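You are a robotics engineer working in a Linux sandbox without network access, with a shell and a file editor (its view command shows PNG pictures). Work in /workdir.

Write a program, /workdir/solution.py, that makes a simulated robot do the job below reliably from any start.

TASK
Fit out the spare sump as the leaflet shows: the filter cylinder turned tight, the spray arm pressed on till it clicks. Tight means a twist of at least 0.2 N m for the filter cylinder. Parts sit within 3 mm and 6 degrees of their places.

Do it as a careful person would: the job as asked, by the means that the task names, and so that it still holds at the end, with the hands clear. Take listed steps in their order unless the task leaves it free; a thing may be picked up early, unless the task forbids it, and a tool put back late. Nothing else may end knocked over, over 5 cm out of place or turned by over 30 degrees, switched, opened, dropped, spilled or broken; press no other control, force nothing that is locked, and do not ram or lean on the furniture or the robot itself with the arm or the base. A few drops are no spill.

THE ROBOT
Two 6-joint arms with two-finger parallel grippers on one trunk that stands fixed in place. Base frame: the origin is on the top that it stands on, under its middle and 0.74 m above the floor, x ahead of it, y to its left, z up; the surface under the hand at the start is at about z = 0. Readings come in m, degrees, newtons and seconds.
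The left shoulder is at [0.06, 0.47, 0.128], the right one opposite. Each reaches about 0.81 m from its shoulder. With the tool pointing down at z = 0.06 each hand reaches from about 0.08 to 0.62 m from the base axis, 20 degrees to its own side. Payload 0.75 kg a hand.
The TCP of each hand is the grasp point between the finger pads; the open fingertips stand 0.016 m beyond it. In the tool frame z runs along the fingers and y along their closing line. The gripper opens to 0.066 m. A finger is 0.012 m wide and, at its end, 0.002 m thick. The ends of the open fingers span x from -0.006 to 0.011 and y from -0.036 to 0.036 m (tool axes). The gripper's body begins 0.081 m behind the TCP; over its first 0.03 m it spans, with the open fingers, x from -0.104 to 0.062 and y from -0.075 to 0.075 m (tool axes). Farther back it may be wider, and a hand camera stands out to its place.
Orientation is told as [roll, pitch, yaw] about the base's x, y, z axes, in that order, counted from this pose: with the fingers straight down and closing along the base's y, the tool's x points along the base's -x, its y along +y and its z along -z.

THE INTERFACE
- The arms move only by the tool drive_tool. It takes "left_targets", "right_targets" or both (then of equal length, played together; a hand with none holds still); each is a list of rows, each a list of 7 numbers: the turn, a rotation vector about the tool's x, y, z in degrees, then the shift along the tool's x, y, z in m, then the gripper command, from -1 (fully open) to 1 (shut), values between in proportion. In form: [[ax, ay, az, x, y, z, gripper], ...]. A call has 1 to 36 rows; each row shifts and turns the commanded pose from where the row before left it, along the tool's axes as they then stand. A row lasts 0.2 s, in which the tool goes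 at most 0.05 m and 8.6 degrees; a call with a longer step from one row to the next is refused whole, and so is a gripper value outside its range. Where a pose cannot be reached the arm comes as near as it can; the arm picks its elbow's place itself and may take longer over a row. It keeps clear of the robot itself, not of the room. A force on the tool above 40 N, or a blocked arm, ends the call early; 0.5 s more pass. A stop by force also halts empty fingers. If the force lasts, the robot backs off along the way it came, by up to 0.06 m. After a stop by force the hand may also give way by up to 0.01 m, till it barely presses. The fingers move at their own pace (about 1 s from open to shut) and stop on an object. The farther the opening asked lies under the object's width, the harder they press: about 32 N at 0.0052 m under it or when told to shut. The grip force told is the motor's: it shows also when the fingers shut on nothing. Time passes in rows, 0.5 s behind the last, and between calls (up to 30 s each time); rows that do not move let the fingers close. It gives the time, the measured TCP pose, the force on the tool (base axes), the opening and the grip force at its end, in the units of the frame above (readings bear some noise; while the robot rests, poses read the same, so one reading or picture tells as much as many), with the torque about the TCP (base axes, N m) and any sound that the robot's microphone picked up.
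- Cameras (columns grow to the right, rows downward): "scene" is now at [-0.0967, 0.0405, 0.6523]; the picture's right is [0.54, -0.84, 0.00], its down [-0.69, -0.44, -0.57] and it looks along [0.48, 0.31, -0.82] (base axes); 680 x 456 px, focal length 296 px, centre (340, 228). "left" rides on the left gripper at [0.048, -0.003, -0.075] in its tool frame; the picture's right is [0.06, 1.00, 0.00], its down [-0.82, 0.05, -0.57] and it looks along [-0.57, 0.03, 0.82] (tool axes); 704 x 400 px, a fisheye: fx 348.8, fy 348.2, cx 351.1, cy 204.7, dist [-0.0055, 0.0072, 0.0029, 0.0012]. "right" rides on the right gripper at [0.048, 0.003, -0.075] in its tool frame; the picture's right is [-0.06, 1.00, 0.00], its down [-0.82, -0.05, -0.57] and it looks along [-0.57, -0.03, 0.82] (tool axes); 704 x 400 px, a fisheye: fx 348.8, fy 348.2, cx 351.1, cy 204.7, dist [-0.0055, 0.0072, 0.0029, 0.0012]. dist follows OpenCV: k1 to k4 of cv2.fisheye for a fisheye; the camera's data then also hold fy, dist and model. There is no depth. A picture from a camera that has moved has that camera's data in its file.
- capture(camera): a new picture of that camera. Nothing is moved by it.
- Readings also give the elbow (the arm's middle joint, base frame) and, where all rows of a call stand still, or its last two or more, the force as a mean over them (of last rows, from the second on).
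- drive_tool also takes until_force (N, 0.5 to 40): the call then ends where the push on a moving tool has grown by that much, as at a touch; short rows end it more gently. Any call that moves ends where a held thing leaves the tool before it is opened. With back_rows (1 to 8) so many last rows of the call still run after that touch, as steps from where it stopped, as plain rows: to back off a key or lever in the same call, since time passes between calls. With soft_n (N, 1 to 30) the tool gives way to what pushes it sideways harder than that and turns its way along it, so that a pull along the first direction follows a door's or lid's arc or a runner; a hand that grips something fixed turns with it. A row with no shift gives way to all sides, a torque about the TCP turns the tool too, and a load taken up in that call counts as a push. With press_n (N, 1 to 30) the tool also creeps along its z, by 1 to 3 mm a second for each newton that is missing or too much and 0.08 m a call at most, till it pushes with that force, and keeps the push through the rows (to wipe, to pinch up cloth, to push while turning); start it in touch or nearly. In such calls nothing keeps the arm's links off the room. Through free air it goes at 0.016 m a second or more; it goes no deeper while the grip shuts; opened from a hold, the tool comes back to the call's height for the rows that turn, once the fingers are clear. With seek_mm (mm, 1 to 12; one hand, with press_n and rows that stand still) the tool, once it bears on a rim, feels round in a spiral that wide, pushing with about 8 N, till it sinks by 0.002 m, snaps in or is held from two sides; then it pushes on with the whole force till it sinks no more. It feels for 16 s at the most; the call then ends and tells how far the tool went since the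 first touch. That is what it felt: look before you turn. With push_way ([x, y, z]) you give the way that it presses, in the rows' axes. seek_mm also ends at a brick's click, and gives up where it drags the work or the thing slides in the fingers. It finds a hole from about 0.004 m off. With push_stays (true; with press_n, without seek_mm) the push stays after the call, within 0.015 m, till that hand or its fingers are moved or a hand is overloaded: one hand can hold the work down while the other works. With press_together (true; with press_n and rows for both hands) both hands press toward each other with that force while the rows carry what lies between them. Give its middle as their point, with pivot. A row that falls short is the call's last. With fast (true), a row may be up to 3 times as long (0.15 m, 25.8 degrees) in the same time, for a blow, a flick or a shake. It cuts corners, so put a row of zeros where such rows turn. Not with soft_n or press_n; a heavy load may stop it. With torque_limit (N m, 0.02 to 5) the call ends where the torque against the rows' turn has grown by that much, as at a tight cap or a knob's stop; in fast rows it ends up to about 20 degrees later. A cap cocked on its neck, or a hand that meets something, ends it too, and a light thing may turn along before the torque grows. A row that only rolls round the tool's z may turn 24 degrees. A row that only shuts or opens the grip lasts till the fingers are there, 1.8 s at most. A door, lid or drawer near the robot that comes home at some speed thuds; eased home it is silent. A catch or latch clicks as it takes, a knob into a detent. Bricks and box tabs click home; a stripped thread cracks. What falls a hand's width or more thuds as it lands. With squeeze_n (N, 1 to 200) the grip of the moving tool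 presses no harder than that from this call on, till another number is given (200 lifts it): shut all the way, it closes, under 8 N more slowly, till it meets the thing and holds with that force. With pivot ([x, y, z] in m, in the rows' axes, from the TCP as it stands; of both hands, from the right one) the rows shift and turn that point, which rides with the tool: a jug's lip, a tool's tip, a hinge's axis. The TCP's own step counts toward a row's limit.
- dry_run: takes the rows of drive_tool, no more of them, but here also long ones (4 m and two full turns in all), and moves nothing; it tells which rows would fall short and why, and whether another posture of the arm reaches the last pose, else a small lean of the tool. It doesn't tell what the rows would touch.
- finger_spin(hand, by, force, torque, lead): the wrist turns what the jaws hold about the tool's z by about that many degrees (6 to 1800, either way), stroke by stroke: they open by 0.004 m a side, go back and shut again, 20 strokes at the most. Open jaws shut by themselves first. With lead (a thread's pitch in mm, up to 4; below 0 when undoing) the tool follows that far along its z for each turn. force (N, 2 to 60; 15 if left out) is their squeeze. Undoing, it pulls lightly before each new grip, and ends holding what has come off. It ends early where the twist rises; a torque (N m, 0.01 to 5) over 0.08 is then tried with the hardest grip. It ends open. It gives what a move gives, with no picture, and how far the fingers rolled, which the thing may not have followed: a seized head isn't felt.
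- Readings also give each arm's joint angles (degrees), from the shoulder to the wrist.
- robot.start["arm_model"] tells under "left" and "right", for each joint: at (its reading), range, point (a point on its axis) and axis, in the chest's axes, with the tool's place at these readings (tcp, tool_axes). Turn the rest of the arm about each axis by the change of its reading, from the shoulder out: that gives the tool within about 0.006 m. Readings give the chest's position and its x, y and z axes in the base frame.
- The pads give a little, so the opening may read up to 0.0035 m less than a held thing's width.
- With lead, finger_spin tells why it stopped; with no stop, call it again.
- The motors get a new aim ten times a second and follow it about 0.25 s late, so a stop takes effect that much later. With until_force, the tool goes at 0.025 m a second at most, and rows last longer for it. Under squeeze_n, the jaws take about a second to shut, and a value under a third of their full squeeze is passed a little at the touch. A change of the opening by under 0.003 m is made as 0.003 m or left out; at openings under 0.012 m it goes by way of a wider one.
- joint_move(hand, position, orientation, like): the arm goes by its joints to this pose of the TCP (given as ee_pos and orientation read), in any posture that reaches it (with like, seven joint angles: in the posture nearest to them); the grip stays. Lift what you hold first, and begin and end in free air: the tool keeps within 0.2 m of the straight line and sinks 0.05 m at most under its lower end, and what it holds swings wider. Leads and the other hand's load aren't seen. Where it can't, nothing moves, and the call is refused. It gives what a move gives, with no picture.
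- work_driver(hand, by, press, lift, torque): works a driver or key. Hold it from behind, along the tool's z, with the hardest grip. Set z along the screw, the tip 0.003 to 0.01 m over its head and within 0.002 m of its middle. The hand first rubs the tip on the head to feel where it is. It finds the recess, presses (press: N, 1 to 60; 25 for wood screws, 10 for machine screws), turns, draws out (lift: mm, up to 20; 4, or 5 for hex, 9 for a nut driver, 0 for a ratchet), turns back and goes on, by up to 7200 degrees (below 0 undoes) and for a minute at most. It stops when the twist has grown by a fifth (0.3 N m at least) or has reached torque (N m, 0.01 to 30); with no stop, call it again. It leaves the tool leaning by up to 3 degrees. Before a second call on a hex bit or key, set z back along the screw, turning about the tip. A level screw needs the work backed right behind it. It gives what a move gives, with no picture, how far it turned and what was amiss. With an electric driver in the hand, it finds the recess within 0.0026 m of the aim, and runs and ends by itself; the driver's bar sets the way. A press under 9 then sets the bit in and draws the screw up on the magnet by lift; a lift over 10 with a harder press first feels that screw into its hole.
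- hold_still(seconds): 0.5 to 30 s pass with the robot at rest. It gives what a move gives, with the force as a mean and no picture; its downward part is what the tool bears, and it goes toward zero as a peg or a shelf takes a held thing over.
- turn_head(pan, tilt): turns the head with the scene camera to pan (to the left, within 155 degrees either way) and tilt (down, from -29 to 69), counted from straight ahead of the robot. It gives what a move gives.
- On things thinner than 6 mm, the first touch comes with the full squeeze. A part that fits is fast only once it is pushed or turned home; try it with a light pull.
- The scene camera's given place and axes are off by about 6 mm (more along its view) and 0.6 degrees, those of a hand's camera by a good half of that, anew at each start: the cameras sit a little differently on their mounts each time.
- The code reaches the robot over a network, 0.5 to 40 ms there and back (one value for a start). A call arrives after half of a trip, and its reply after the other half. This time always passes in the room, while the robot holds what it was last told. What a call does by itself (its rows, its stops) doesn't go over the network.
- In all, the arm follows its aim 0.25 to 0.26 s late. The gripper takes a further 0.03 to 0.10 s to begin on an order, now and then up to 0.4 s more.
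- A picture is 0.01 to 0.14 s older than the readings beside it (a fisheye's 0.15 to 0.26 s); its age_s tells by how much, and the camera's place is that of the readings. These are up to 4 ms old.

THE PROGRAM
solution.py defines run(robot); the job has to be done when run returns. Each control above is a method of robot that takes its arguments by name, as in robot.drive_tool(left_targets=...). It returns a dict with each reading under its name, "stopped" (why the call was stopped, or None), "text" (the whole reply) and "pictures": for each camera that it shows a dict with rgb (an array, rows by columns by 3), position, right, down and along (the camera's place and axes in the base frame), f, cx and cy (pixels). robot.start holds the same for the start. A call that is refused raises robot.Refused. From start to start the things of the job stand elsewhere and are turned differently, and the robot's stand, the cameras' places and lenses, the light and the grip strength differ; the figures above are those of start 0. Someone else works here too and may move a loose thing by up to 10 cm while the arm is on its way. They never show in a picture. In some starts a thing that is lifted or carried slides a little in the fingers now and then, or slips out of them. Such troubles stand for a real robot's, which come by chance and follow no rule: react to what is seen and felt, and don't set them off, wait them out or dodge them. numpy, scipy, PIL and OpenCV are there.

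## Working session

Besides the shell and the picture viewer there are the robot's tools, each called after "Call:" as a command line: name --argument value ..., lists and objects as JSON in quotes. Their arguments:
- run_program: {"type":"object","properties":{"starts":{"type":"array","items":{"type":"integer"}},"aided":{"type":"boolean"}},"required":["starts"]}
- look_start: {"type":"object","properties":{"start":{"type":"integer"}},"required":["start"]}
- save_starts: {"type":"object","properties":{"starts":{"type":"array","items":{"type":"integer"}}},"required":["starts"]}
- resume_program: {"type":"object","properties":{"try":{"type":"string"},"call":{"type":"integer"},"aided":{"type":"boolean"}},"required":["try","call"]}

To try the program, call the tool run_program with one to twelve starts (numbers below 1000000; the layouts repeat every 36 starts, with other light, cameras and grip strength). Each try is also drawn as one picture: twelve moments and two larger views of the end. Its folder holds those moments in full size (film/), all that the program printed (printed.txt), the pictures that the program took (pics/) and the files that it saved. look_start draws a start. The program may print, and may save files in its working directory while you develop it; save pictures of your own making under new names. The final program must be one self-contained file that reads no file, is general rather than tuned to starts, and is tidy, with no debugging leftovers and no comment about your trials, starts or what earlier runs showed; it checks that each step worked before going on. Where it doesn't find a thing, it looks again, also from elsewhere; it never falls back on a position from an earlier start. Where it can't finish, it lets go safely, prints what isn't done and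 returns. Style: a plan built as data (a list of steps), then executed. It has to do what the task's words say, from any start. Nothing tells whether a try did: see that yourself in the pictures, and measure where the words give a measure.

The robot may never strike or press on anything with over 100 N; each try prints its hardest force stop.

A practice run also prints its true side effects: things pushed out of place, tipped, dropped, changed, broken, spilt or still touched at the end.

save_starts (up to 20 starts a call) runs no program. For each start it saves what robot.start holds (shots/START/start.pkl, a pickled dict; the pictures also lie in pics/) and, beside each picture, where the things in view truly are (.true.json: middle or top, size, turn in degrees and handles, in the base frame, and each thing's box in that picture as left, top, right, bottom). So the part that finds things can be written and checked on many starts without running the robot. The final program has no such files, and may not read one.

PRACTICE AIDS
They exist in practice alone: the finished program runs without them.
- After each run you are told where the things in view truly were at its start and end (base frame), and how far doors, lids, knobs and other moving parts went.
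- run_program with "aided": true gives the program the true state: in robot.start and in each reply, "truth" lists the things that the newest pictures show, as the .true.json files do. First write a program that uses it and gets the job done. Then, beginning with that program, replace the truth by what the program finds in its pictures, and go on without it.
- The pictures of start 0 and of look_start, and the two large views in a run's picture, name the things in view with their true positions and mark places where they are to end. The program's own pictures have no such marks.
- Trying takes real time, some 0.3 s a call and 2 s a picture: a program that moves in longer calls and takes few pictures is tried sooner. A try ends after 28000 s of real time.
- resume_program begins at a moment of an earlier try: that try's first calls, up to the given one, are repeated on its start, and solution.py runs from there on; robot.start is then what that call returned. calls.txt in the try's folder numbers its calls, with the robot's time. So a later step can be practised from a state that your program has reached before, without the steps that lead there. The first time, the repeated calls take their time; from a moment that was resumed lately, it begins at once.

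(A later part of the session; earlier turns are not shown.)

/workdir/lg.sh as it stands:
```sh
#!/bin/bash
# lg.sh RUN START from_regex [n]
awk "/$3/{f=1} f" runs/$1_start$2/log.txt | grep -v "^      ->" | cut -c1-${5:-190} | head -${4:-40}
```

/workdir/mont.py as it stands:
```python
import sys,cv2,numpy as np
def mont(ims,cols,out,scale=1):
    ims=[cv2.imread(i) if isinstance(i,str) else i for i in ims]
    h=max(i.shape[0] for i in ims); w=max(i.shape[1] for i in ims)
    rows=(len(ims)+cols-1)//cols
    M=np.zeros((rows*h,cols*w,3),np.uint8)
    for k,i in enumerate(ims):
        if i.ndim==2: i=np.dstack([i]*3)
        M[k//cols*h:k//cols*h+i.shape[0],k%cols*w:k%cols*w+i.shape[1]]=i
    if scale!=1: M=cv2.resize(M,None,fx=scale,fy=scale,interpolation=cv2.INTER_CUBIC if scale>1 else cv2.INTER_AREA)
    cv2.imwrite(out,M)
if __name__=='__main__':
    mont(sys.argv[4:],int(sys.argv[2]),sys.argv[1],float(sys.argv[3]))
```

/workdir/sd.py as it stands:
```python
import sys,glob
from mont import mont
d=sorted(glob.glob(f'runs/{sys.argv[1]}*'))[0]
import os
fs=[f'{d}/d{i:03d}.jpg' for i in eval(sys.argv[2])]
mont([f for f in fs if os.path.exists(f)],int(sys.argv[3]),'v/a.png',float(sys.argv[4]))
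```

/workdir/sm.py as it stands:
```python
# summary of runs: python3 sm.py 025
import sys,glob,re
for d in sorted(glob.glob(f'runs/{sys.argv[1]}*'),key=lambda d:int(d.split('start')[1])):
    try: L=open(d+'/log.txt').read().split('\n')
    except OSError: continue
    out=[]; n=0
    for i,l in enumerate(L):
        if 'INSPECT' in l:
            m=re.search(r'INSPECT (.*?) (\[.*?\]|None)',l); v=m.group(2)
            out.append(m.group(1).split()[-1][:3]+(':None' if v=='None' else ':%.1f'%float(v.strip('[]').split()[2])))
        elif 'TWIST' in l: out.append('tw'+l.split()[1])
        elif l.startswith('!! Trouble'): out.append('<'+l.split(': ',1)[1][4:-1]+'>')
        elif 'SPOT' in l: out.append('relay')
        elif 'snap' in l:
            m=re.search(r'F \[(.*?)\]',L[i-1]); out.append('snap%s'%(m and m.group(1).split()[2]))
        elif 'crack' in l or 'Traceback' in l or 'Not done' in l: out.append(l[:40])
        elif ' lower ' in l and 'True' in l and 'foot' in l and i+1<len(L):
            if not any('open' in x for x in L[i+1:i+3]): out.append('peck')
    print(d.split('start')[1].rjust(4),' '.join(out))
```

Call:
run_program --starts '[122,138,140,118,124,125,120,130,143,158,176,174]'

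```text
start 122: the program ran to its end; ended at 563 s after 360 calls; force stops 0; side effects: none; picture: runs/032_start122/film.png
truly, at the start (base frame, m): flat filter screen middle [0.287, 0.153, 0.011], turned -22.0 degrees; bearing ring middle [0.622, -0.327, 0.006], turned 128.0 degrees; strainer basket middle [0.327, -0.318, 0.028], turned -48.0 degrees; short spray arm middle [0.197, -0.22, 0.013], turned 172.0 degrees; filter cylinder middle [0.423, -0.202, 0.034], turned 96.0 degrees; thumb nut middle [0.26, -0.551, 0.124], turned -90.0 degrees; pump housing middle [0.246, -0.605, 0.111], turned -90.0 degrees; thumb nut middle [0.26, -0.659, 0.124], turned -90.0 degrees; chrome cover middle [0.385, 0.41, 0.011], turned 90.0 degrees; leaflet middle [0.514, -0.605, 0.133], turned -90.0 degrees; chrome cover middle [0.465, 0.407, 0.011], turned 90.0 degrees; chrome cover middle [0.305, 0.407, 0.011], turned 90.0 degrees; scrap tray middle [0.26, -0.437, 0.013], turned -92.0 degrees; blue handwheel middle [0.406, 0.322, 0.008], turned -90.0 degrees; green handwheel middle [0.32, 0.322, 0.008], turned -56.0 degrees; red handwheel middle [0.492, 0.322, 0.008], turned -73.0 degrees
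truly, at the end (base frame, m): flat filter screen middle [0.32, -0.065, 0.083], turned -90.0 degrees; strainer basket middle [0.321, -0.105, 0.083], turned -90.0 degrees; short spray arm middle [0.32, -0.025, 0.141], turned -89.0 degrees; filter cylinder middle [0.32, -0.105, 0.058], turned 32.0 degrees; thumb nut middle [0.26, -0.551, 0.124], turned -90.0 degrees; pump housing middle [0.246, -0.605, 0.111], turned -90.0 degrees; thumb nut middle [0.26, -0.659, 0.124], turned -90.0 degrees; new impeller middle [0.26, -0.605, 0.099], turned -90.0 degrees; stem cap middle [0.24, 0.565, 0.008], turned 90.0 degrees; scrap tray middle [0.26, -0.437, 0.013], turned -92.0 degrees; chrome cover middle [0.305, 0.407, 0.011], turned 90.0 degrees; leaflet middle [0.514, -0.605, 0.133], turned -90.0 degrees; chrome cover middle [0.385, 0.41, 0.011], turned 90.0 degrees; scaled impeller middle [0.245, -0.75, 0.012], turned -70.0 degrees; green handwheel middle [0.32, 0.322, 0.008], turned -56.0 degrees; chrome cover middle [0.465, 0.407, 0.011], turned 90.0 degrees
The sump is fitted out.

start 138: the program ran to its end; ended at 688 s after 413 calls; force stops 0; side effects: none; picture: runs/032_start138/film.png
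truly, at the start (base frame, m): flat filter screen middle [0.367, 0.163, 0.011], turned -82.0 degrees; bearing ring middle [0.469, -0.166, 0.006], turned -162.0 degrees; strainer basket middle [0.608, -0.331, 0.028], turned 156.0 degrees; short spray arm middle [0.218, -0.223, 0.013], turned -37.0 degrees; filter cylinder middle [0.424, -0.337, 0.034], turned 119.0 degrees; chrome cover middle [0.385, 0.41, 0.011], turned 90.0 degrees; chrome cover middle [0.465, 0.407, 0.011], turned 90.0 degrees; chrome cover middle [0.305, 0.407, 0.011], turned 90.0 degrees; thumb nut middle [0.26, -0.551, 0.124], turned -90.0 degrees; blue handwheel middle [0.406, 0.322, 0.008], turned -90.0 degrees; green handwheel middle [0.32, 0.322, 0.008], turned -56.0 degrees; scrap tray middle [0.26, -0.437, 0.013], turned -92.0 degrees; red handwheel middle [0.492, 0.322, 0.008], turned -73.0 degrees; stem cap middle [0.24, 0.565, 0.008], turned 90.0 degrees; leaflet middle [0.618, 0.625, 0.133], turned -90.0 degrees; pump housing middle [0.246, -0.605, 0.111], turned -90.0 degrees
truly, at the end (base frame, m): flat filter screen middle [0.32, -0.065, 0.083], turned -90.0 degrees; strainer basket middle [0.321, -0.106, 0.083], turned -90.0 degrees; short spray arm middle [0.32, -0.025, 0.141], turned -90.0 degrees; filter cylinder middle [0.32, -0.105, 0.058], turned 90.0 degrees; thumb nut middle [0.26, -0.551, 0.124], turned -90.0 degrees; pump housing middle [0.246, -0.605, 0.111], turned -90.0 degrees; thumb nut middle [0.26, -0.659, 0.124], turned -90.0 degrees; new impeller middle [0.26, -0.605, 0.099], turned -90.0 degrees; stem cap middle [0.24, 0.565, 0.008], turned 90.0 degrees; scrap tray middle [0.26, -0.437, 0.013], turned -92.0 degrees; chrome cover middle [0.305, 0.407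, 0.011], turned 90.0 degrees; leaflet middle [0.514, -0.605, 0.133], turned -90.0 degrees; chrome cover middle [0.385, 0.41, 0.011], turned 90.0 degrees; scaled impeller middle [0.245, -0.75, 0.012], turned -70.0 degrees; green handwheel middle [0.32, 0.322, 0.008], turned -56.0 degrees; chrome cover middle [0.465, 0.407, 0.011], turned 90.0 degrees
Trouble as I try to set the strainer basket into the cylinder: something is in the right hand's way.
Trouble as I try to set the strainer basket into the cylinder: something is in the right hand's way.
The sump is fitted out.

start 140: the program ran to its end; ended at 595 s after 393 calls; force stops 0; side effects: none; picture: runs/032_start140/film.png
truly, at the start (base frame, m): flat filter screen middle [0.371, 0.136, 0.011], turned 79.0 degrees; bearing ring middle [0.449, -0.336, 0.006], turned 31.0 degrees; strainer basket middle [0.608, -0.337, 0.028], turned 151.0 degrees; short spray arm middle [0.247, -0.23, 0.013], turned 0.0 degrees; filter cylinder middle [0.337, -0.318, 0.034], turned 170.0 degrees; thumb nut middle [0.26, -0.551, 0.124], turned -90.0 degrees; pump housing middle [0.246, -0.605, 0.111], turned -90.0 degrees; thumb nut middle [0.26, -0.659, 0.124], turned -90.0 degrees; chrome cover middle [0.385, 0.41, 0.011], turned 90.0 degrees; chrome cover middle [0.465, 0.407, 0.011], turned 90.0 degrees; chrome cover middle [0.305, 0.407, 0.011], turned 90.0 degrees; leaflet middle [0.514, -0.605, 0.133], turned -90.0 degrees; scrap tray middle [0.26, -0.437, 0.013], turned -92.0 degrees; blue handwheel middle [0.406, 0.322, 0.008], turned -90.0 degrees; green handwheel middle [0.32, 0.322, 0.008], turned -56.0 degrees; red handwheel middle [0.492, 0.322, 0.008], turned -73.0 degrees
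truly, at the end (base frame, m): flat filter screen middle [0.32, -0.064, 0.083], turned -90.0 degrees; strainer basket middle [0.321, -0.106, 0.083], turned -91.0 degrees; short spray arm middle [0.32, -0.025, 0.141], turned 90.0 degrees; filter cylinder middle [0.32, -0.105, 0.058], turned 171.0 degrees; thumb nut middle [0.26, -0.551, 0.124], turned -90.0 degrees; pump housing middle [0.246, -0.605, 0.111], turned -90.0 degrees; thumb nut middle [0.26, -0.659, 0.124], turned -90.0 degrees; new impeller middle [0.26, -0.605, 0.099], turned -90.0 degrees; stem cap middle [0.24, 0.565, 0.008], turned 90.0 degrees; scrap tray middle [0.26, -0.437, 0.013], turned -92.0 degrees; chrome cover middle [0.305, 0.407, 0.011], turned 90.0 degrees; chrome cover middle [0.385, 0.41, 0.011], turned 90.0 degrees; leaflet middle [0.514, -0.605, 0.133], turned -90.0 degrees; scaled impeller middle [0.245, -0.75, 0.012], turned -70.0 degrees; green handwheel middle [0.32, 0.322, 0.008], turned -56.0 degrees; chrome cover middle [0.465, 0.407, 0.011], turned 90.0 degrees
The sump is fitted out.

start 118: the program ran to its end; ended at 498 s after 330 calls; force stops 0; side effects: none; picture: runs/032_start118/film.png
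truly, at the start (base frame, m): flat filter screen middle [0.338, 0.086, 0.011], turned -66.0 degrees; bearing ring middle [0.418, -0.361, 0.006], turned -20.0 degrees; strainer basket middle [0.324, -0.321, 0.028], turned -58.0 degrees; short spray arm middle [0.11, -0.2, 0.013], turned -30.0 degrees; filter cylinder middle [0.584, -0.36, 0.034], turned -16.0 degrees; thumb nut middle [0.26, -0.601, 0.124], turned -90.0 degrees; chrome cover middle [0.385, 0.36, 0.011], turned 90.0 degrees; chrome cover middle [0.465, 0.357, 0.011], turned 90.0 degrees; chrome cover middle [0.305, 0.357, 0.011], turned 90.0 degrees; leaflet middle [0.619, 0.575, 0.133], turned -90.0 degrees; scrap tray middle [0.26, -0.487, 0.013], turned -92.0 degrees; stem cap middle [0.24, 0.515, 0.008], turned 90.0 degrees; pump housing middle [0.246, -0.655, 0.111], turned -90.0 degrees; blue handwheel middle [0.406, 0.272, 0.008], turned -90.0 degrees; leaflet middle [0.514, -0.655, 0.133], turned -90.0 degrees; green handwheel middle [0.32, 0.272, 0.008], turned -56.0 degrees
truly, at the end (base frame, m): flat filter screen middle [0.32, -0.115, 0.083], turned -90.0 degrees; strainer basket middle [0.321, -0.155, 0.083], turned 90.0 degrees; short spray arm middle [0.32, -0.075, 0.141], turned -90.0 degrees; filter cylinder middle [0.32, -0.155, 0.058], turned -76.0 degrees; thumb nut middle [0.26, -0.601, 0.124], turned -90.0 degrees; pump housing middle [0.246, -0.655, 0.111], turned -90.0 degrees; thumb nut middle [0.26, -0.709, 0.124], turned -90.0 degrees; stem cap middle [0.24, 0.515, 0.008], turned 90.0 degrees; scrap tray middle [0.26, -0.487, 0.013], turned -92.0 degrees; chrome cover middle [0.305, 0.357, 0.011], turned 90.0 degrees; leaflet middle [0.514, -0.655, 0.133], turned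 -90.0 degrees; chrome cover middle [0.385, 0.36, 0.011], turned 90.0 degrees; scaled impeller middle [0.245, -0.8, 0.012], turned -70.0 degrees; chrome cover middle [0.465, 0.357, 0.011], turned 90.0 degrees; green handwheel middle [0.32, 0.272, 0.008], turned -56.0 degrees; leaflet middle [0.619, 0.575, 0.133], turned -90.0 degrees
The sump is fitted out.

start 124: the program ran to its end; ended at 691 s after 413 calls; force stops 0; side effects: none; picture: runs/032_start124/film.png
truly, at the start (base frame, m): flat filter screen middle [0.397, 0.178, 0.011], turned 92.0 degrees; bearing ring middle [0.353, -0.3, 0.006], turned 3.0 degrees; strainer basket middle [0.471, -0.2, 0.028], turned 40.0 degrees; short spray arm middle [0.242, -0.216, 0.013], turned -9.0 degrees; filter cylinder middle [0.558, -0.34, 0.034], turned -76.0 degrees; chrome cover middle [0.385, 0.41, 0.011], turned 90.0 degrees; chrome cover middle [0.465, 0.407, 0.011], turned 90.0 degrees; chrome cover middle [0.305, 0.407, 0.011], turned 90.0 degrees; blue handwheel middle [0.406, 0.322, 0.008], turned -90.0 degrees; green handwheel middle [0.32, 0.322, 0.008], turned -56.0 degrees; red handwheel middle [0.492, 0.322, 0.008], turned -73.0 degrees; thumb nut middle [0.26, -0.551, 0.124], turned -90.0 degrees; stem cap middle [0.24, 0.565, 0.008], turned 90.0 degrees; scrap tray middle [0.26, -0.437, 0.013], turned -92.0 degrees; leaflet middle [0.619, 0.625, 0.133], turned -90.0 degrees; pump housing middle [0.246, -0.605, 0.111], turned -90.0 degrees
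truly, at the end (base frame, m): flat filter screen middle [0.32, -0.066, 0.083], turned -90.0 degrees; strainer basket middle [0.319, -0.105, 0.083], turned 90.0 degrees; short spray arm middle [0.32, -0.025, 0.141], turned 91.0 degrees; filter cylinder middle [0.32, -0.105, 0.058], turned -105.0 degrees; thumb nut middle [0.26, -0.551, 0.124], turned -90.0 degrees; pump housing middle [0.246, -0.605, 0.111], turned -90.0 degrees; thumb nut middle [0.26, -0.659, 0.124], turned -90.0 degrees; new impeller middle [0.26, -0.605, 0.099], turned -90.0 degrees; stem cap middle [0.24, 0.565, 0.008], turned 90.0 degrees; scrap tray middle [0.26, -0.437, 0.013], turned -92.0 degrees; chrome cover middle [0.305, 0.407, 0.011], turned 90.0 degrees; leaflet middle [0.514, -0.605, 0.133], turned -90.0 degrees; chrome cover middle [0.385, 0.41, 0.011], turned 90.0 degrees; scaled impeller middle [0.245, -0.75, 0.012], turned -70.0 degrees; green handwheel middle [0.32, 0.322, 0.008], turned -56.0 degrees; chrome cover middle [0.465, 0.407, 0.011], turned 90.0 degrees
Trouble as I try to set the strainer basket into the cylinder: the strainer basket slipped out of the fingers.
The sump is fitted out.

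start 125: the program ran to its end; ended at 525 s after 353 calls; force stops 0; side effects: none; picture: runs/032_start125/film.png
truly, at the start (base frame, m): flat filter screen middle [0.365, 0.085, 0.011], turned -164.0 degrees; bearing ring middle [0.174, -0.341, 0.006], turned 91.0 degrees; strainer basket middle [0.447, -0.195, 0.028], turned -153.0 degrees; short spray arm middle [0.365, -0.276, 0.013], turned 1.0 degrees; filter cylinder middle [0.555, -0.325, 0.034], turned -108.0 degrees; stem cap middle [0.24, 0.515, 0.008], turned 90.0 degrees; chrome cover middle [0.305, 0.357, 0.011], turned 90.0 degrees; chrome cover middle [0.385, 0.36, 0.011], turned 90.0 degrees; thumb nut middle [0.26, -0.601, 0.124], turned -90.0 degrees; chrome cover middle [0.465, 0.357, 0.011], turned 90.0 degrees; scrap tray middle [0.26, -0.487, 0.013], turned -92.0 degrees; green handwheel middle [0.32, 0.272, 0.008], turned -56.0 degrees; blue handwheel middle [0.406, 0.272, 0.008], turned -90.0 degrees; pump housing middle [0.247, -0.655, 0.111], turned -90.0 degrees; leaflet middle [0.618, 0.575, 0.133], turned -90.0 degrees; red handwheel middle [0.492, 0.272, 0.008], turned -73.0 degrees
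truly, at the end (base frame, m): flat filter screen middle [0.32, -0.115, 0.083], turned -90.0 degrees; strainer basket middle [0.321, -0.155, 0.083], turned 90.0 degrees; short spray arm middle [0.32, -0.075, 0.141], turned -91.0 degrees; filter cylinder middle [0.32, -0.155, 0.058], turned 13.0 degrees; thumb nut middle [0.26, -0.601, 0.124], turned -90.0 degrees; pump housing middle [0.247, -0.655, 0.111], turned -90.0 degrees; thumb nut middle [0.26, -0.709, 0.124], turned -90.0 degrees; stem cap middle [0.24, 0.515, 0.008], turned 90.0 degrees; scrap tray middle [0.26, -0.487, 0.013], turned -92.0 degrees; chrome cover middle [0.305, 0.357, 0.011], turned 90.0 degrees; leaflet middle [0.514, -0.655, 0.133], turned -90.0 degrees; chrome cover middle [0.385, 0.36, 0.011], turned 90.0 degrees; chrome cover middle [0.465, 0.357, 0.011], turned 90.0 degrees; scaled impeller middle [0.245, -0.8, 0.012], turned -70.0 degrees; green handwheel middle [0.32, 0.272, 0.008], turned -56.0 degrees; leaflet middle [0.618, 0.575, 0.133], turned -90.0 degrees
The sump is fitted out.

start 120: the program ran to its end; ended at 514 s after 324 calls; force stops 0; side effects: none; picture: runs/032_start120/film.png
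truly, at the start (base frame, m): flat filter screen middle [0.355, 0.44, 0.011], turned 124.0 degrees; bearing ring middle [0.293, -0.001, 0.006], turned -13.0 degrees; strainer basket middle [0.381, -0.041, 0.028], turned -79.0 degrees; short spray arm middle [0.333, 0.072, 0.013], turned -179.0 degrees; filter cylinder middle [0.568, 0.004, 0.034], turned 12.0 degrees; thumb nut middle [0.26, -0.251, 0.124], turned -90.0 degrees; scrap tray middle [0.26, -0.137, 0.013], turned -92.0 degrees; pump housing middle [0.246, -0.305, 0.111], turned -90.0 degrees; thumb nut middle [0.26, -0.359, 0.124], turned -90.0 degrees; leaflet middle [0.602, 0.359, 0.133], turned -90.0 degrees; leaflet middle [0.514, -0.305, 0.133], turned -90.0 degrees; green handwheel middle [0.32, 0.622, 0.008], turned -56.0 degrees; blue handwheel middle [0.406, 0.622, 0.008], turned -90.0 degrees
truly, at the end (base frame, m): flat filter screen middle [0.32, 0.235, 0.083], turned -90.0 degrees; strainer basket middle [0.319, 0.195, 0.083], turned 89.0 degrees; short spray arm middle [0.32, 0.275, 0.141], turned 90.0 degrees; filter cylinder middle [0.32, 0.195, 0.058], turned 15.0 degrees; thumb nut middle [0.26, -0.359, 0.124], turned -90.0 degrees; scaled impeller middle [0.245, -0.45, 0.012], turned -70.0 degrees; pump housing middle [0.246, -0.305, 0.111], turned -90.0 degrees; green handwheel middle [0.32, 0.622, 0.008], turned -56.0 degrees; thumb nut middle [0.26, -0.251, 0.124], turned -90.0 degrees; chrome cover middle [0.305, 0.707, 0.011], turned 90.0 degrees; blue handwheel middle [0.406, 0.622, 0.008], turned -90.0 degrees; chrome cover middle [0.385, 0.71, 0.011], turned 90.0 degrees; red handwheel middle [0.492, 0.622, 0.008], turned -73.0 degrees; chrome cover middle [0.465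, 0.707, 0.011], turned 90.0 degrees; leaflet middle [0.514, -0.305, 0.133], turned -90.0 degrees; leaflet middle [0.602, 0.359, 0.133], turned -90.0 degrees
The sump is fitted out.

start 130: the program ran to its end; ended at 509 s after 342 calls; force stops 0; side effects: none; picture: runs/032_start130/film.png
truly, at the start (base frame, m): flat filter screen middle [0.351, 0.035, 0.011], turned 134.0 degrees; bearing ring middle [0.268, -0.414, 0.006], turned -124.0 degrees; strainer basket middle [0.415, -0.421, 0.028], turned -19.0 degrees; short spray arm middle [0.329, -0.336, 0.013], turned -5.0 degrees; filter cylinder middle [0.519, -0.431, 0.034], turned 144.0 degrees; stem cap middle [0.24, 0.465, 0.008], turned 90.0 degrees; chrome cover middle [0.305, 0.307, 0.011], turned 90.0 degrees; chrome cover middle [0.385, 0.31, 0.011], turned 90.0 degrees; chrome cover middle [0.465, 0.307, 0.011], turned 90.0 degrees; leaflet middle [0.618, 0.525, 0.133], turned -90.0 degrees; green handwheel middle [0.32, 0.222, 0.008], turned -56.0 degrees; thumb nut middle [0.26, -0.651, 0.124], turned -90.0 degrees; blue handwheel middle [0.406, 0.222, 0.008], turned -90.0 degrees; scrap tray middle [0.26, -0.537, 0.013], turned -92.0 degrees; red handwheel middle [0.492, 0.222, 0.008], turned -73.0 degrees
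truly, at the end (base frame, m): flat filter screen middle [0.32, -0.164, 0.083], turned -90.0 degrees; strainer basket middle [0.32, -0.204, 0.083], turned -91.0 degrees; short spray arm middle [0.32, -0.125, 0.141], turned 90.0 degrees; filter cylinder middle [0.32, -0.205, 0.058], turned -61.0 degrees; thumb nut middle [0.26, -0.651, 0.124], turned -90.0 degrees; pump housing middle [0.247, -0.705, 0.111], turned -90.0 degrees; thumb nut middle [0.26, -0.759, 0.124], turned -90.0 degrees; scrap tray middle [0.26, -0.537, 0.013], turned -92.0 degrees; stem cap middle [0.24, 0.465, 0.008], turned 90.0 degrees; leaflet middle [0.514, -0.705, 0.133], turned -90.0 degrees; chrome cover middle [0.305, 0.307, 0.011], turned 90.0 degrees; chrome cover middle [0.385, 0.31, 0.011], turned 90.0 degrees; leaflet middle [0.618, 0.525, 0.133], turned -90.0 degrees; chrome cover middle [0.465, 0.307, 0.011], turned 90.0 degrees; scaled impeller middle [0.245, -0.85, 0.012], turned -70.0 degrees; green handwheel middle [0.32, 0.222, 0.008], turned -56.0 degrees
Trouble as I try to lay the flat filter screen into the sump: the flat filter screen isn't where it was.
The sump is fitted out.

start 143: the program ran to its end; ended at 546 s after 373 calls; force stops 0; side effects: none; picture: runs/032_start143/film.png
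truly, at the start (base frame, m): flat filter screen middle [0.228, 0.144, 0.011], turned 103.0 degrees; bearing ring middle [0.23, -0.276, 0.006], turned 99.0 degrees; strainer basket middle [0.37, -0.335, 0.028], turned -25.0 degrees; short spray arm middle [0.319, -0.201, 0.013], turned 1.0 degrees; filter cylinder middle [0.123, -0.301, 0.034], turned 178.0 degrees; thumb nut middle [0.26, -0.551, 0.124], turned -90.0 degrees; chrome cover middle [0.305, 0.407, 0.011], turned 90.0 degrees; pump housing middle [0.246, -0.605, 0.111], turned -90.0 degrees; chrome cover middle [0.385, 0.41, 0.011], turned 90.0 degrees; stem cap middle [0.24, 0.565, 0.008], turned 90.0 degrees; thumb nut middle [0.26, -0.659, 0.124], turned -90.0 degrees; scrap tray middle [0.26, -0.437, 0.013], turned -92.0 degrees; green handwheel middle [0.32, 0.322, 0.008], turned -56.0 degrees; chrome cover middle [0.465, 0.407, 0.011], turned 90.0 degrees; blue handwheel middle [0.406, 0.322, 0.008], turned -90.0 degrees; red handwheel middle [0.492, 0.322, 0.008], turned -73.0 degrees
truly, at the end (base frame, m): flat filter screen middle [0.319, -0.065, 0.083], turned -90.0 degrees; strainer basket middle [0.319, -0.105, 0.083], turned 90.0 degrees; short spray arm middle [0.32, -0.025, 0.141], turned -90.0 degrees; filter cylinder middle [0.32, -0.105, 0.058], turned -150.0 degrees; thumb nut middle [0.26, -0.551, 0.124], turned -90.0 degrees; pump housing middle [0.246, -0.605, 0.111], turned -90.0 degrees; thumb nut middle [0.26, -0.659, 0.124], turned -90.0 degrees; new impeller middle [0.26, -0.605, 0.099], turned -90.0 degrees; stem cap middle [0.24, 0.565, 0.008], turned 90.0 degrees; scrap tray middle [0.26, -0.437, 0.013], turned -92.0 degrees; chrome cover middle [0.305, 0.407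, 0.011], turned 90.0 degrees; leaflet middle [0.514, -0.605, 0.133], turned -90.0 degrees; chrome cover middle [0.385, 0.41, 0.011], turned 90.0 degrees; scaled impeller middle [0.245, -0.75, 0.012], turned -70.0 degrees; green handwheel middle [0.32, 0.322, 0.008], turned -56.0 degrees; chrome cover middle [0.465, 0.407, 0.011], turned 90.0 degrees
The sump is fitted out.

start 158: the program ran to its end; ended at 581 s after 373 calls; force stops 0; side effects: none; picture: runs/032_start158/film.png
truly, at the start (base frame, m): flat filter screen middle [0.287, 0.153, 0.011], turned -22.0 degrees; bearing ring middle [0.622, -0.327, 0.006], turned 128.0 degrees; strainer basket middle [0.327, -0.318, 0.028], turned -48.0 degrees; short spray arm middle [0.197, -0.22, 0.013], turned 172.0 degrees; filter cylinder middle [0.423, -0.202, 0.034], turned 96.0 degrees; thumb nut middle [0.26, -0.551, 0.124], turned -90.0 degrees; chrome cover middle [0.385, 0.41, 0.011], turned 90.0 degrees; chrome cover middle [0.465, 0.407, 0.011], turned 90.0 degrees; chrome cover middle [0.305, 0.407, 0.011], turned 90.0 degrees; blue handwheel middle [0.406, 0.322, 0.008], turned -90.0 degrees; scrap tray middle [0.26, -0.437, 0.013], turned -92.0 degrees; green handwheel middle [0.32, 0.322, 0.008], turned -56.0 degrees; pump housing middle [0.246, -0.605, 0.111], turned -90.0 degrees; red handwheel middle [0.492, 0.322, 0.008], turned -73.0 degrees; leaflet middle [0.514, -0.605, 0.133], turned -90.0 degrees; stem cap middle [0.24, 0.565, 0.008], turned 90.0 degrees
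truly, at the end (base frame, m): flat filter screen middle [0.32, -0.066, 0.083], turned -90.0 degrees; strainer basket middle [0.319, -0.104, 0.083], turned -90.0 degrees; short spray arm middle [0.32, -0.025, 0.141], turned -90.0 degrees; filter cylinder middle [0.32, -0.105, 0.058], turned 51.0 degrees; thumb nut middle [0.26, -0.551, 0.124], turned -90.0 degrees; pump housing middle [0.246, -0.605, 0.111], turned -90.0 degrees; thumb nut middle [0.26, -0.659, 0.124], turned -90.0 degrees; new impeller middle [0.26, -0.605, 0.099], turned -90.0 degrees; stem cap middle [0.24, 0.565, 0.008], turned 90.0 degrees; scrap tray middle [0.26, -0.437, 0.013], turned -92.0 degrees; chrome cover middle [0.305, 0.407, 0.011], turned 90.0 degrees; leaflet middle [0.514, -0.605, 0.133], turned -90.0 degrees; chrome cover middle [0.385, 0.41, 0.011], turned 90.0 degrees; scaled impeller middle [0.245, -0.75, 0.012], turned -70.0 degrees; green handwheel middle [0.32, 0.322, 0.008], turned -56.0 degrees; chrome cover middle [0.465, 0.407, 0.011], turned 90.0 degrees
The sump is fitted out.

start 176: the program ran to its end; ended at 726 s after 468 calls; force stops 0; side effects: none; picture: runs/032_start176/film.png
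truly, at the start (base frame, m): flat filter screen middle [0.371, 0.136, 0.011], turned 79.0 degrees; bearing ring middle [0.449, -0.336, 0.006], turned 31.0 degrees; strainer basket middle [0.608, -0.337, 0.028], turned 151.0 degrees; short spray arm middle [0.247, -0.23, 0.013], turned 0.0 degrees; filter cylinder middle [0.337, -0.318, 0.034], turned 170.0 degrees; thumb nut middle [0.26, -0.551, 0.124], turned -90.0 degrees; chrome cover middle [0.385, 0.41, 0.011], turned 90.0 degrees; chrome cover middle [0.465, 0.407, 0.011], turned 90.0 degrees; scrap tray middle [0.26, -0.437, 0.013], turned -92.0 degrees; chrome cover middle [0.305, 0.407, 0.011], turned 90.0 degrees; pump housing middle [0.246, -0.605, 0.111], turned -90.0 degrees; blue handwheel middle [0.406, 0.322, 0.008], turned -90.0 degrees; green handwheel middle [0.32, 0.322, 0.008], turned -56.0 degrees; thumb nut middle [0.26, -0.659, 0.124], turned -90.0 degrees; red handwheel middle [0.492, 0.322, 0.008], turned -73.0 degrees; stem cap middle [0.24, 0.565, 0.008], turned 90.0 degrees
truly, at the end (base frame, m): flat filter screen middle [0.32, -0.065, 0.083], turned -91.0 degrees; strainer basket middle [0.319, -0.105, 0.083], turned -90.0 degrees; short spray arm middle [0.32, -0.025, 0.141], turned 90.0 degrees; filter cylinder middle [0.32, -0.105, 0.058], turned 148.0 degrees; thumb nut middle [0.26, -0.551, 0.124], turned -90.0 degrees; pump housing middle [0.246, -0.605, 0.111], turned -90.0 degrees; thumb nut middle [0.26, -0.659, 0.124], turned -90.0 degrees; new impeller middle [0.26, -0.605, 0.099], turned -90.0 degrees; stem cap middle [0.24, 0.565, 0.008], turned 90.0 degrees; scrap tray middle [0.26, -0.437, 0.013], turned -92.0 degrees; chrome cover middle [0.305, 0.407, 0.011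], turned 90.0 degrees; chrome cover middle [0.385, 0.41, 0.011], turned 90.0 degrees; leaflet middle [0.514, -0.605, 0.133], turned -90.0 degrees; scaled impeller middle [0.245, -0.75, 0.012], turned -70.0 degrees; green handwheel middle [0.32, 0.322, 0.008], turned -56.0 degrees; chrome cover middle [0.465, 0.407, 0.011], turned 90.0 degrees
Trouble as I try to set the filter cylinder into the bore: the filter cylinder isn't where it was.
Trouble as I try to put the bearing ring over the spindle: the bearing ring isn't where it was.
The sump is fitted out.

start 174: the program ran to its end; ended at 587 s after 381 calls; force stops 0; side effects: none; picture: runs/032_start174/film.png
truly, at the start (base frame, m): flat filter screen middle [0.367, 0.163, 0.011], turned -82.0 degrees; bearing ring middle [0.469, -0.166, 0.006], turned -162.0 degrees; strainer basket middle [0.608, -0.331, 0.028], turned 156.0 degrees; short spray arm middle [0.218, -0.223, 0.013], turned -37.0 degrees; filter cylinder middle [0.424, -0.337, 0.034], turned 119.0 degrees; chrome cover middle [0.385, 0.41, 0.011], turned 90.0 degrees; chrome cover middle [0.465, 0.407, 0.011], turned 90.0 degrees; chrome cover middle [0.305, 0.407, 0.011], turned 90.0 degrees; blue handwheel middle [0.406, 0.322, 0.008], turned -90.0 degrees; green handwheel middle [0.32, 0.322, 0.008], turned -56.0 degrees; thumb nut middle [0.26, -0.551, 0.124], turned -90.0 degrees; red handwheel middle [0.492, 0.322, 0.008], turned -73.0 degrees; leaflet middle [0.618, 0.625, 0.133], turned -90.0 degrees; stem cap middle [0.24, 0.565, 0.008], turned 90.0 degrees; scrap tray middle [0.26, -0.437, 0.013], turned -92.0 degrees; pump housing middle [0.246, -0.605, 0.111], turned -90.0 degrees
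truly, at the end (base frame, m): flat filter screen middle [0.321, -0.065, 0.083], turned -90.0 degrees; strainer basket middle [0.319, -0.105, 0.083], turned -90.0 degrees; short spray arm middle [0.32, -0.025, 0.141], turned -90.0 degrees; filter cylinder middle [0.32, -0.105, 0.058], turned 104.0 degrees; thumb nut middle [0.26, -0.551, 0.124], turned -90.0 degrees; pump housing middle [0.246, -0.605, 0.111], turned -90.0 degrees; thumb nut middle [0.26, -0.659, 0.124], turned -90.0 degrees; new impeller middle [0.26, -0.605, 0.099], turned -90.0 degrees; stem cap middle [0.24, 0.565, 0.008], turned 90.0 degrees; scrap tray middle [0.26, -0.437, 0.013], turned -92.0 degrees; chrome cover middle [0.305, 0.407, 0.011], turned 90.0 degrees; leaflet middle [0.514, -0.605, 0.133], turned -90.0 degrees; chrome cover middle [0.385, 0.41, 0.011], turned 90.0 degrees; scaled impeller middle [0.245, -0.75, 0.012], turned -70.0 degrees; green handwheel middle [0.32, 0.322, 0.008], turned -56.0 degrees; chrome cover middle [0.465, 0.407, 0.011], turned 90.0 degrees
The sump is fitted out.
```

```bash
cd /workdir && cp -r src src_032 && ls && awk 'length>100{print FILENAME": "FNR}' src/*.py; wc -l src/*.py; python3 sm.py 032 | cut -c1-200 | tail -40
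```

```text
__pycache__
all_ba.pkl
all_ba3.pkl
ba.py
ba2.py
ba3.py
ba_all.py
ba_fing.py
ba_sump.py
bench
benches.py
cal.pkl
core.py
e1.py
ed.py
edgestat.py
exp
fitsio.py
kin0.py
lg.sh
lib0.py
mk.py
mont.py
o1.txt
o2.txt
pics
plansim.py
runs
sd.py
shots
showlog.py
sl.py
sm.py
solution.py
src
src_021
src_025
src_026
src_031
src_032
start0
sump_ba.pkl
t1.py
t10.py
t11.py
t12.py
t13.py
t14.py
t15.py
t16.py
t17.py
t18.py
t19.py
t2.py
t20.py
t21.py
t22.py
t3.py
t30.py
t31.py
t32.py
t33.py
t34.py
t35.py
t36.py
t37.py
t38.py
t39.py
t4.py
t40.py
t41.py
t42.py
t43.py
t44.py
t45.py
t46.py
t47.py
t48.py
t49.py
t5.py
t50.py
t51.py
t52.py
t53.py
t6.py
t7.py
t8.py
t9.py
tab.py
unused.py
v
vis0.py
zoomfit.py
  144 src/a_head.py
  295 src/b_shapes.py
  195 src/c_vision.py
   65 src/d_kin.py
  269 src/e_arm.py
  164 src/f_survey.py
  268 src/g_plan.py
  426 src/h_job.py
 1826 total
 118 scr:73.1 cyl:26.7 twNone tw99 tw0 cyl:23.5 bas:55.1 rin:117.3 arm:128.2 snap20.6 arm:126.8
 120 scr:71.8 relay cyl:26.2 twNone twNone tw90 tw1 cyl:23.2 bas:55.4 rin:116.6 arm:128.1 snap16.5 arm:126.9
 122 relay scr:72.9 cyl:25.9 twNone tw96 tw0 cyl:22.9 bas:55.2 rin:116.2 arm:128.6 snap27. arm:127.2
 124 relay scr:74.1 cyl:26.3 twNone tw92 tw1 cyl:23.6 <strainer basket slipped out of the fingers> relay bas:55.1 rin:117.0 arm:128.2 snap23.8 arm:126.8
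 125 relay scr:72.2 cyl:26.3 twNone tw90 tw1 cyl:23.2 bas:55.2 rin:117.4 arm:128.0 snap25.5 arm:126.7
 130 <flat filter screen isn't where it was> scr:73.9 cyl:25.8 twNone tw90 tw0 cyl:23.1 bas:55.4 rin:116.6 arm:128.3 snap30.2 arm:127.1
 138 relay scr:73.9 cyl:26.3 twNone tw94 tw0 cyl:23.4 <thing is in the right hand's way> <thing is in the right hand's way> relay bas:55.0 rin:117.3 arm:128.3 snap20. arm:126.8
 140 relay scr:73.8 cyl:26.3 twNone tw92 tw2 cyl:23.4 relay bas:54.9 rin:117.2 arm:128.0 snap28.8 arm:127.0
 143 relay scr:73.2 cyl:26.4 twNone tw90 tw1 cyl:23.5 bas:55.0 rin:117.0 arm:128.3 snap26.8 arm:127.0
 158 relay scr:None scr:73.3 cyl:26.5 twNone tw91 tw2 cyl:23.5 bas:55.1 rin:117.1 arm:128.3 snap27. arm:127.2
 174 relay scr:73.0 cyl:26.2 twNone tw76 tw1 cyl:23.3 relay bas:55.1 rin:117.3 arm:128.2 snap27.1 arm:127.0
 176 relay scr:73.0 <filter cylinder isn't where it was> cyl:26.6 twNone tw91 tw1 cyl:23.5 relay bas:55.0 <bearing ring isn't where it was> peck peck peck rin:117.1 arm:128.0 snap28.6 arm:127.1
```

```bash
cd /workdir && ./lg.sh 032 138 "fit strainer" 60 200 | tail -80
```

```text
== #174 58s fit strainer basket
 #174 HOLD strainer basket right direct=True w0.0106 z0.051 yaw156 tilt-12 cost2.6 at [ 631.  -345.3    0. ] z[0. 0.] yaw-24.0
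  #174 route right n42 to [ 608. -335.  156.] worst 0.8
     arrived [-0.4  0.1 -3.6  1.4  1.  -0. ] F [-8.5 -3.4 -1.7]
    d33 #178 r basket 0.97 n119 [-0.8  0.  -1.2  0.1  0.1 -0.4] 
== #178 63s take strainer basket
    d34 #181 r basket 0.90 n117 [-0.2  0.1 -1.6  0.2  0.1  0.3] 
    d35 #184 r basket 0.87 n94 [ 0.3  0.  -1.8  0.2 -0.2 -1.2] 
   #192 settle(8) [-1.8  0.  -0.3 -0.2  0.4 -0.4]
!! Trouble as I try to set the strainer basket into the cylinder: something is in the right hand's way.
== #199 63s recover
   #200 open 0.0419 0.0421 F [-4.3 -0.2 10.2] [ 0.75 -0.93  0.55] [ 607.9 -342.4   60.9] z[11.7 -4.7] yaw-25.0
== #201 63s fit strainer basket
 #201 HOLD strainer basket right direct=True w0.0106 z0.051 yaw-25 tilt6 cost2.0 at [ 610.9 -345.4    0. ] z[0. 0.] yaw-25.1
  #201 route right n103 to [ 549. -316.  152.] worst 1.0
     arrived [ 1.6 -1.4  0.3  0.1 -0.4 -0.3] F [0.2 0.1 2.4]
    d36 #206 r basket 0.94 n137 [ 1.3  0.6 -1.  -0.4 -0.2  1. ] 
== #206 71s take strainer basket
  #206 route right n43 to [ 602. -341.  159.] worst 0.8
     arrived [ 0.8 -1.2 -1.5 -0.2  0.2  0. ] F [ 0.1 -0.6  1. ]
    d37 #210 r basket 0.90 n121 [ 1.6 -0.5 -0.7 -0.3  0.2 -0.2] 
    d38 #213 r basket 0.90 n123 [ 1.9 -0.2 -1.3 -0.2  0.2 -0.6] 
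    d39 #216 r basket 0.91 n120 [ 0.5 -0.1 -1.4 -0.2  0.1  0.2] 
   #216 settle(0) [-0.  -0.3  0.6 -0.1  0.1 -0.3]
!! Trouble as I try to set the strainer basket into the cylinder: something is in the right hand's way.
== #219 75s recover
   #220 open 0.0419 0.0421 F [-17.4  -5.   23.3] [ 1.82 -1.98  0.74] [ 613.6 -343.5   80.6] z[ 7.5 -1.5] yaw155.2
== #221 75s fit strainer basket
 #221 HOLD strainer basket right direct=False w0.051 z0.0395 yaw35 tilt6 cost2.3 at [ 608.9 -345.6    0. ] z[0. 0.] yaw-25.0
  #221 route right n54 to [ 522. -358.  240.] worst 1.6
     arrived [-0.1 -3.4  0.8 -0.4  0.2 -0.1] F [-6.  -1.8 -2.8]
    d40 #225 r basket 0.94 n135 [-0.  -0.8  0.1 -0.1 -0.1 -0.2] 
== #225 80s take strainer basket
  #225 route right n48 to [ 602. -351.  147.] worst 0.3
     arrived [ 1.4  0.6  1.2  0.3 -0.1 -0.2] F [-5.7 -0.9 -1.1]
    d41 #229 r basket 0.86 n115 [ 0.3  0.1 -0.9 -0.1 -0.1  0.9] 
    d42 #232 r basket 0.87 n118 [ 1.8 -0.5 -2.1 -0.4 -0.1 -0.4] 
    d43 #235 r basket 0.84 n73 [ 0.9 -0.7 -1.3 -0.1 -0.2  0.2] 
   #238 settle(3) [-0.6  0.3  0.1 -0.2 -0.1  0.2]
   #243 settle(3) [-0.1  1.   1.   0.1 -0.4  0.1]
   #244 open 0.0 0.0507 F [ 8.7  1.5 -0.5] [0.   0.09 0.09] [ 609.7 -343.6   47.6] z[5.4 3.5] yaw-144.5
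    d44 #246 r basket 0.75 n58 [ 0.5 -1.   0.   0.2 -0.4  0.7] 
== #247 83s put_down
 SPOT [ 420. -300.    0.] z[0. 0.] yaw-29.3
  #247 route right n57 to [ 422. -299.   89.] worst 0.3
     arrived [ 2.1  1.8  5.2  0.1 -0.7 -0.6] F [0.4 0.5 1.8]
    d45 #251 r basket 0.84 n97 [-0.4 -0.4 -2.9 -0.3  0.3 -1.2] 
    load slide [ 0.8 -0.1  2.8  0.3  0.4  1.2] gap 0.0507
   #258 lower 66>37 True 59:2 57:1 53:1 51:4 51:7 F [-1.3  0.5  6.9] off [ 1.  -0.1] foot -0.7 
   #260 open 0.0627 0.0627 F [ 3.1  1.7 -0.6] [ 0.01 -0.05 -0.02] [ 421.6 -299.9   50.6] z[5.5 3.6] yaw-148.8
 #261 HOLD strainer basket right direct=True w0.0106 z0.051 yaw151 tilt-0 cost0.0 at [ 421.1 -300.     0. ] z[0. 0.] yaw-29.4
  #261 route right n22 to [ 419. -299.  159.] worst 0.0
     arrived [ 1.6 -1.7  1.9 -0.  -0.3 -0.6] F [-3.5 -2.1 -1.1]
    d46 #264 r basket 0.98 n119 [-0.7  0.1  0.5 -0.  -0.1 -2.1] 
== #264 91s take strainer basket
    d47 #267 r basket 0.99 n119 [-0.7 -0.2 -0.3 -0.1  0.2 -0.2] 
    d48 #270 r basket 0.94 n113 [ 0.2  0.1 -0.4  0.  -0.1  0.1] 
   #270 settle(0) [ 0.4 -0.5 -0.2 -0.1  0.1 -0.1]
   #272 settle(0) [ 0.4 -0.1  1.2  0.1 -0.1 -0.2]
   #273 open 0.0 0.0109 F [0.9 0.1 4.8] [-0.04  0.12  0.06] [ 421.  -298.7   58.9] z[0.2 0.1] yaw-32.0
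```

```bash
cd /workdir && ls runs | tail -14; ls runs/032_start138 | head -20; python3 sd.py 032_start138 "[33,35,36,38,39,41]" 3 0.8
```

```text
031_start110
031_start111
032_start118
032_start120
032_start122
032_start124
032_start125
032_start130
032_start138
032_start140
032_start143
032_start158
032_start174
032_start176
calls.txt
d000.jpg
d001.jpg
d002.jpg
d003.jpg
d004.jpg
d005.jpg
d006.jpg
d007.jpg
d008.jpg
d009.jpg
d010.jpg
d011.jpg
d012.jpg
d013.jpg
d014.jpg
d015.jpg
d016.jpg
d017.jpg
d018.jpg
```

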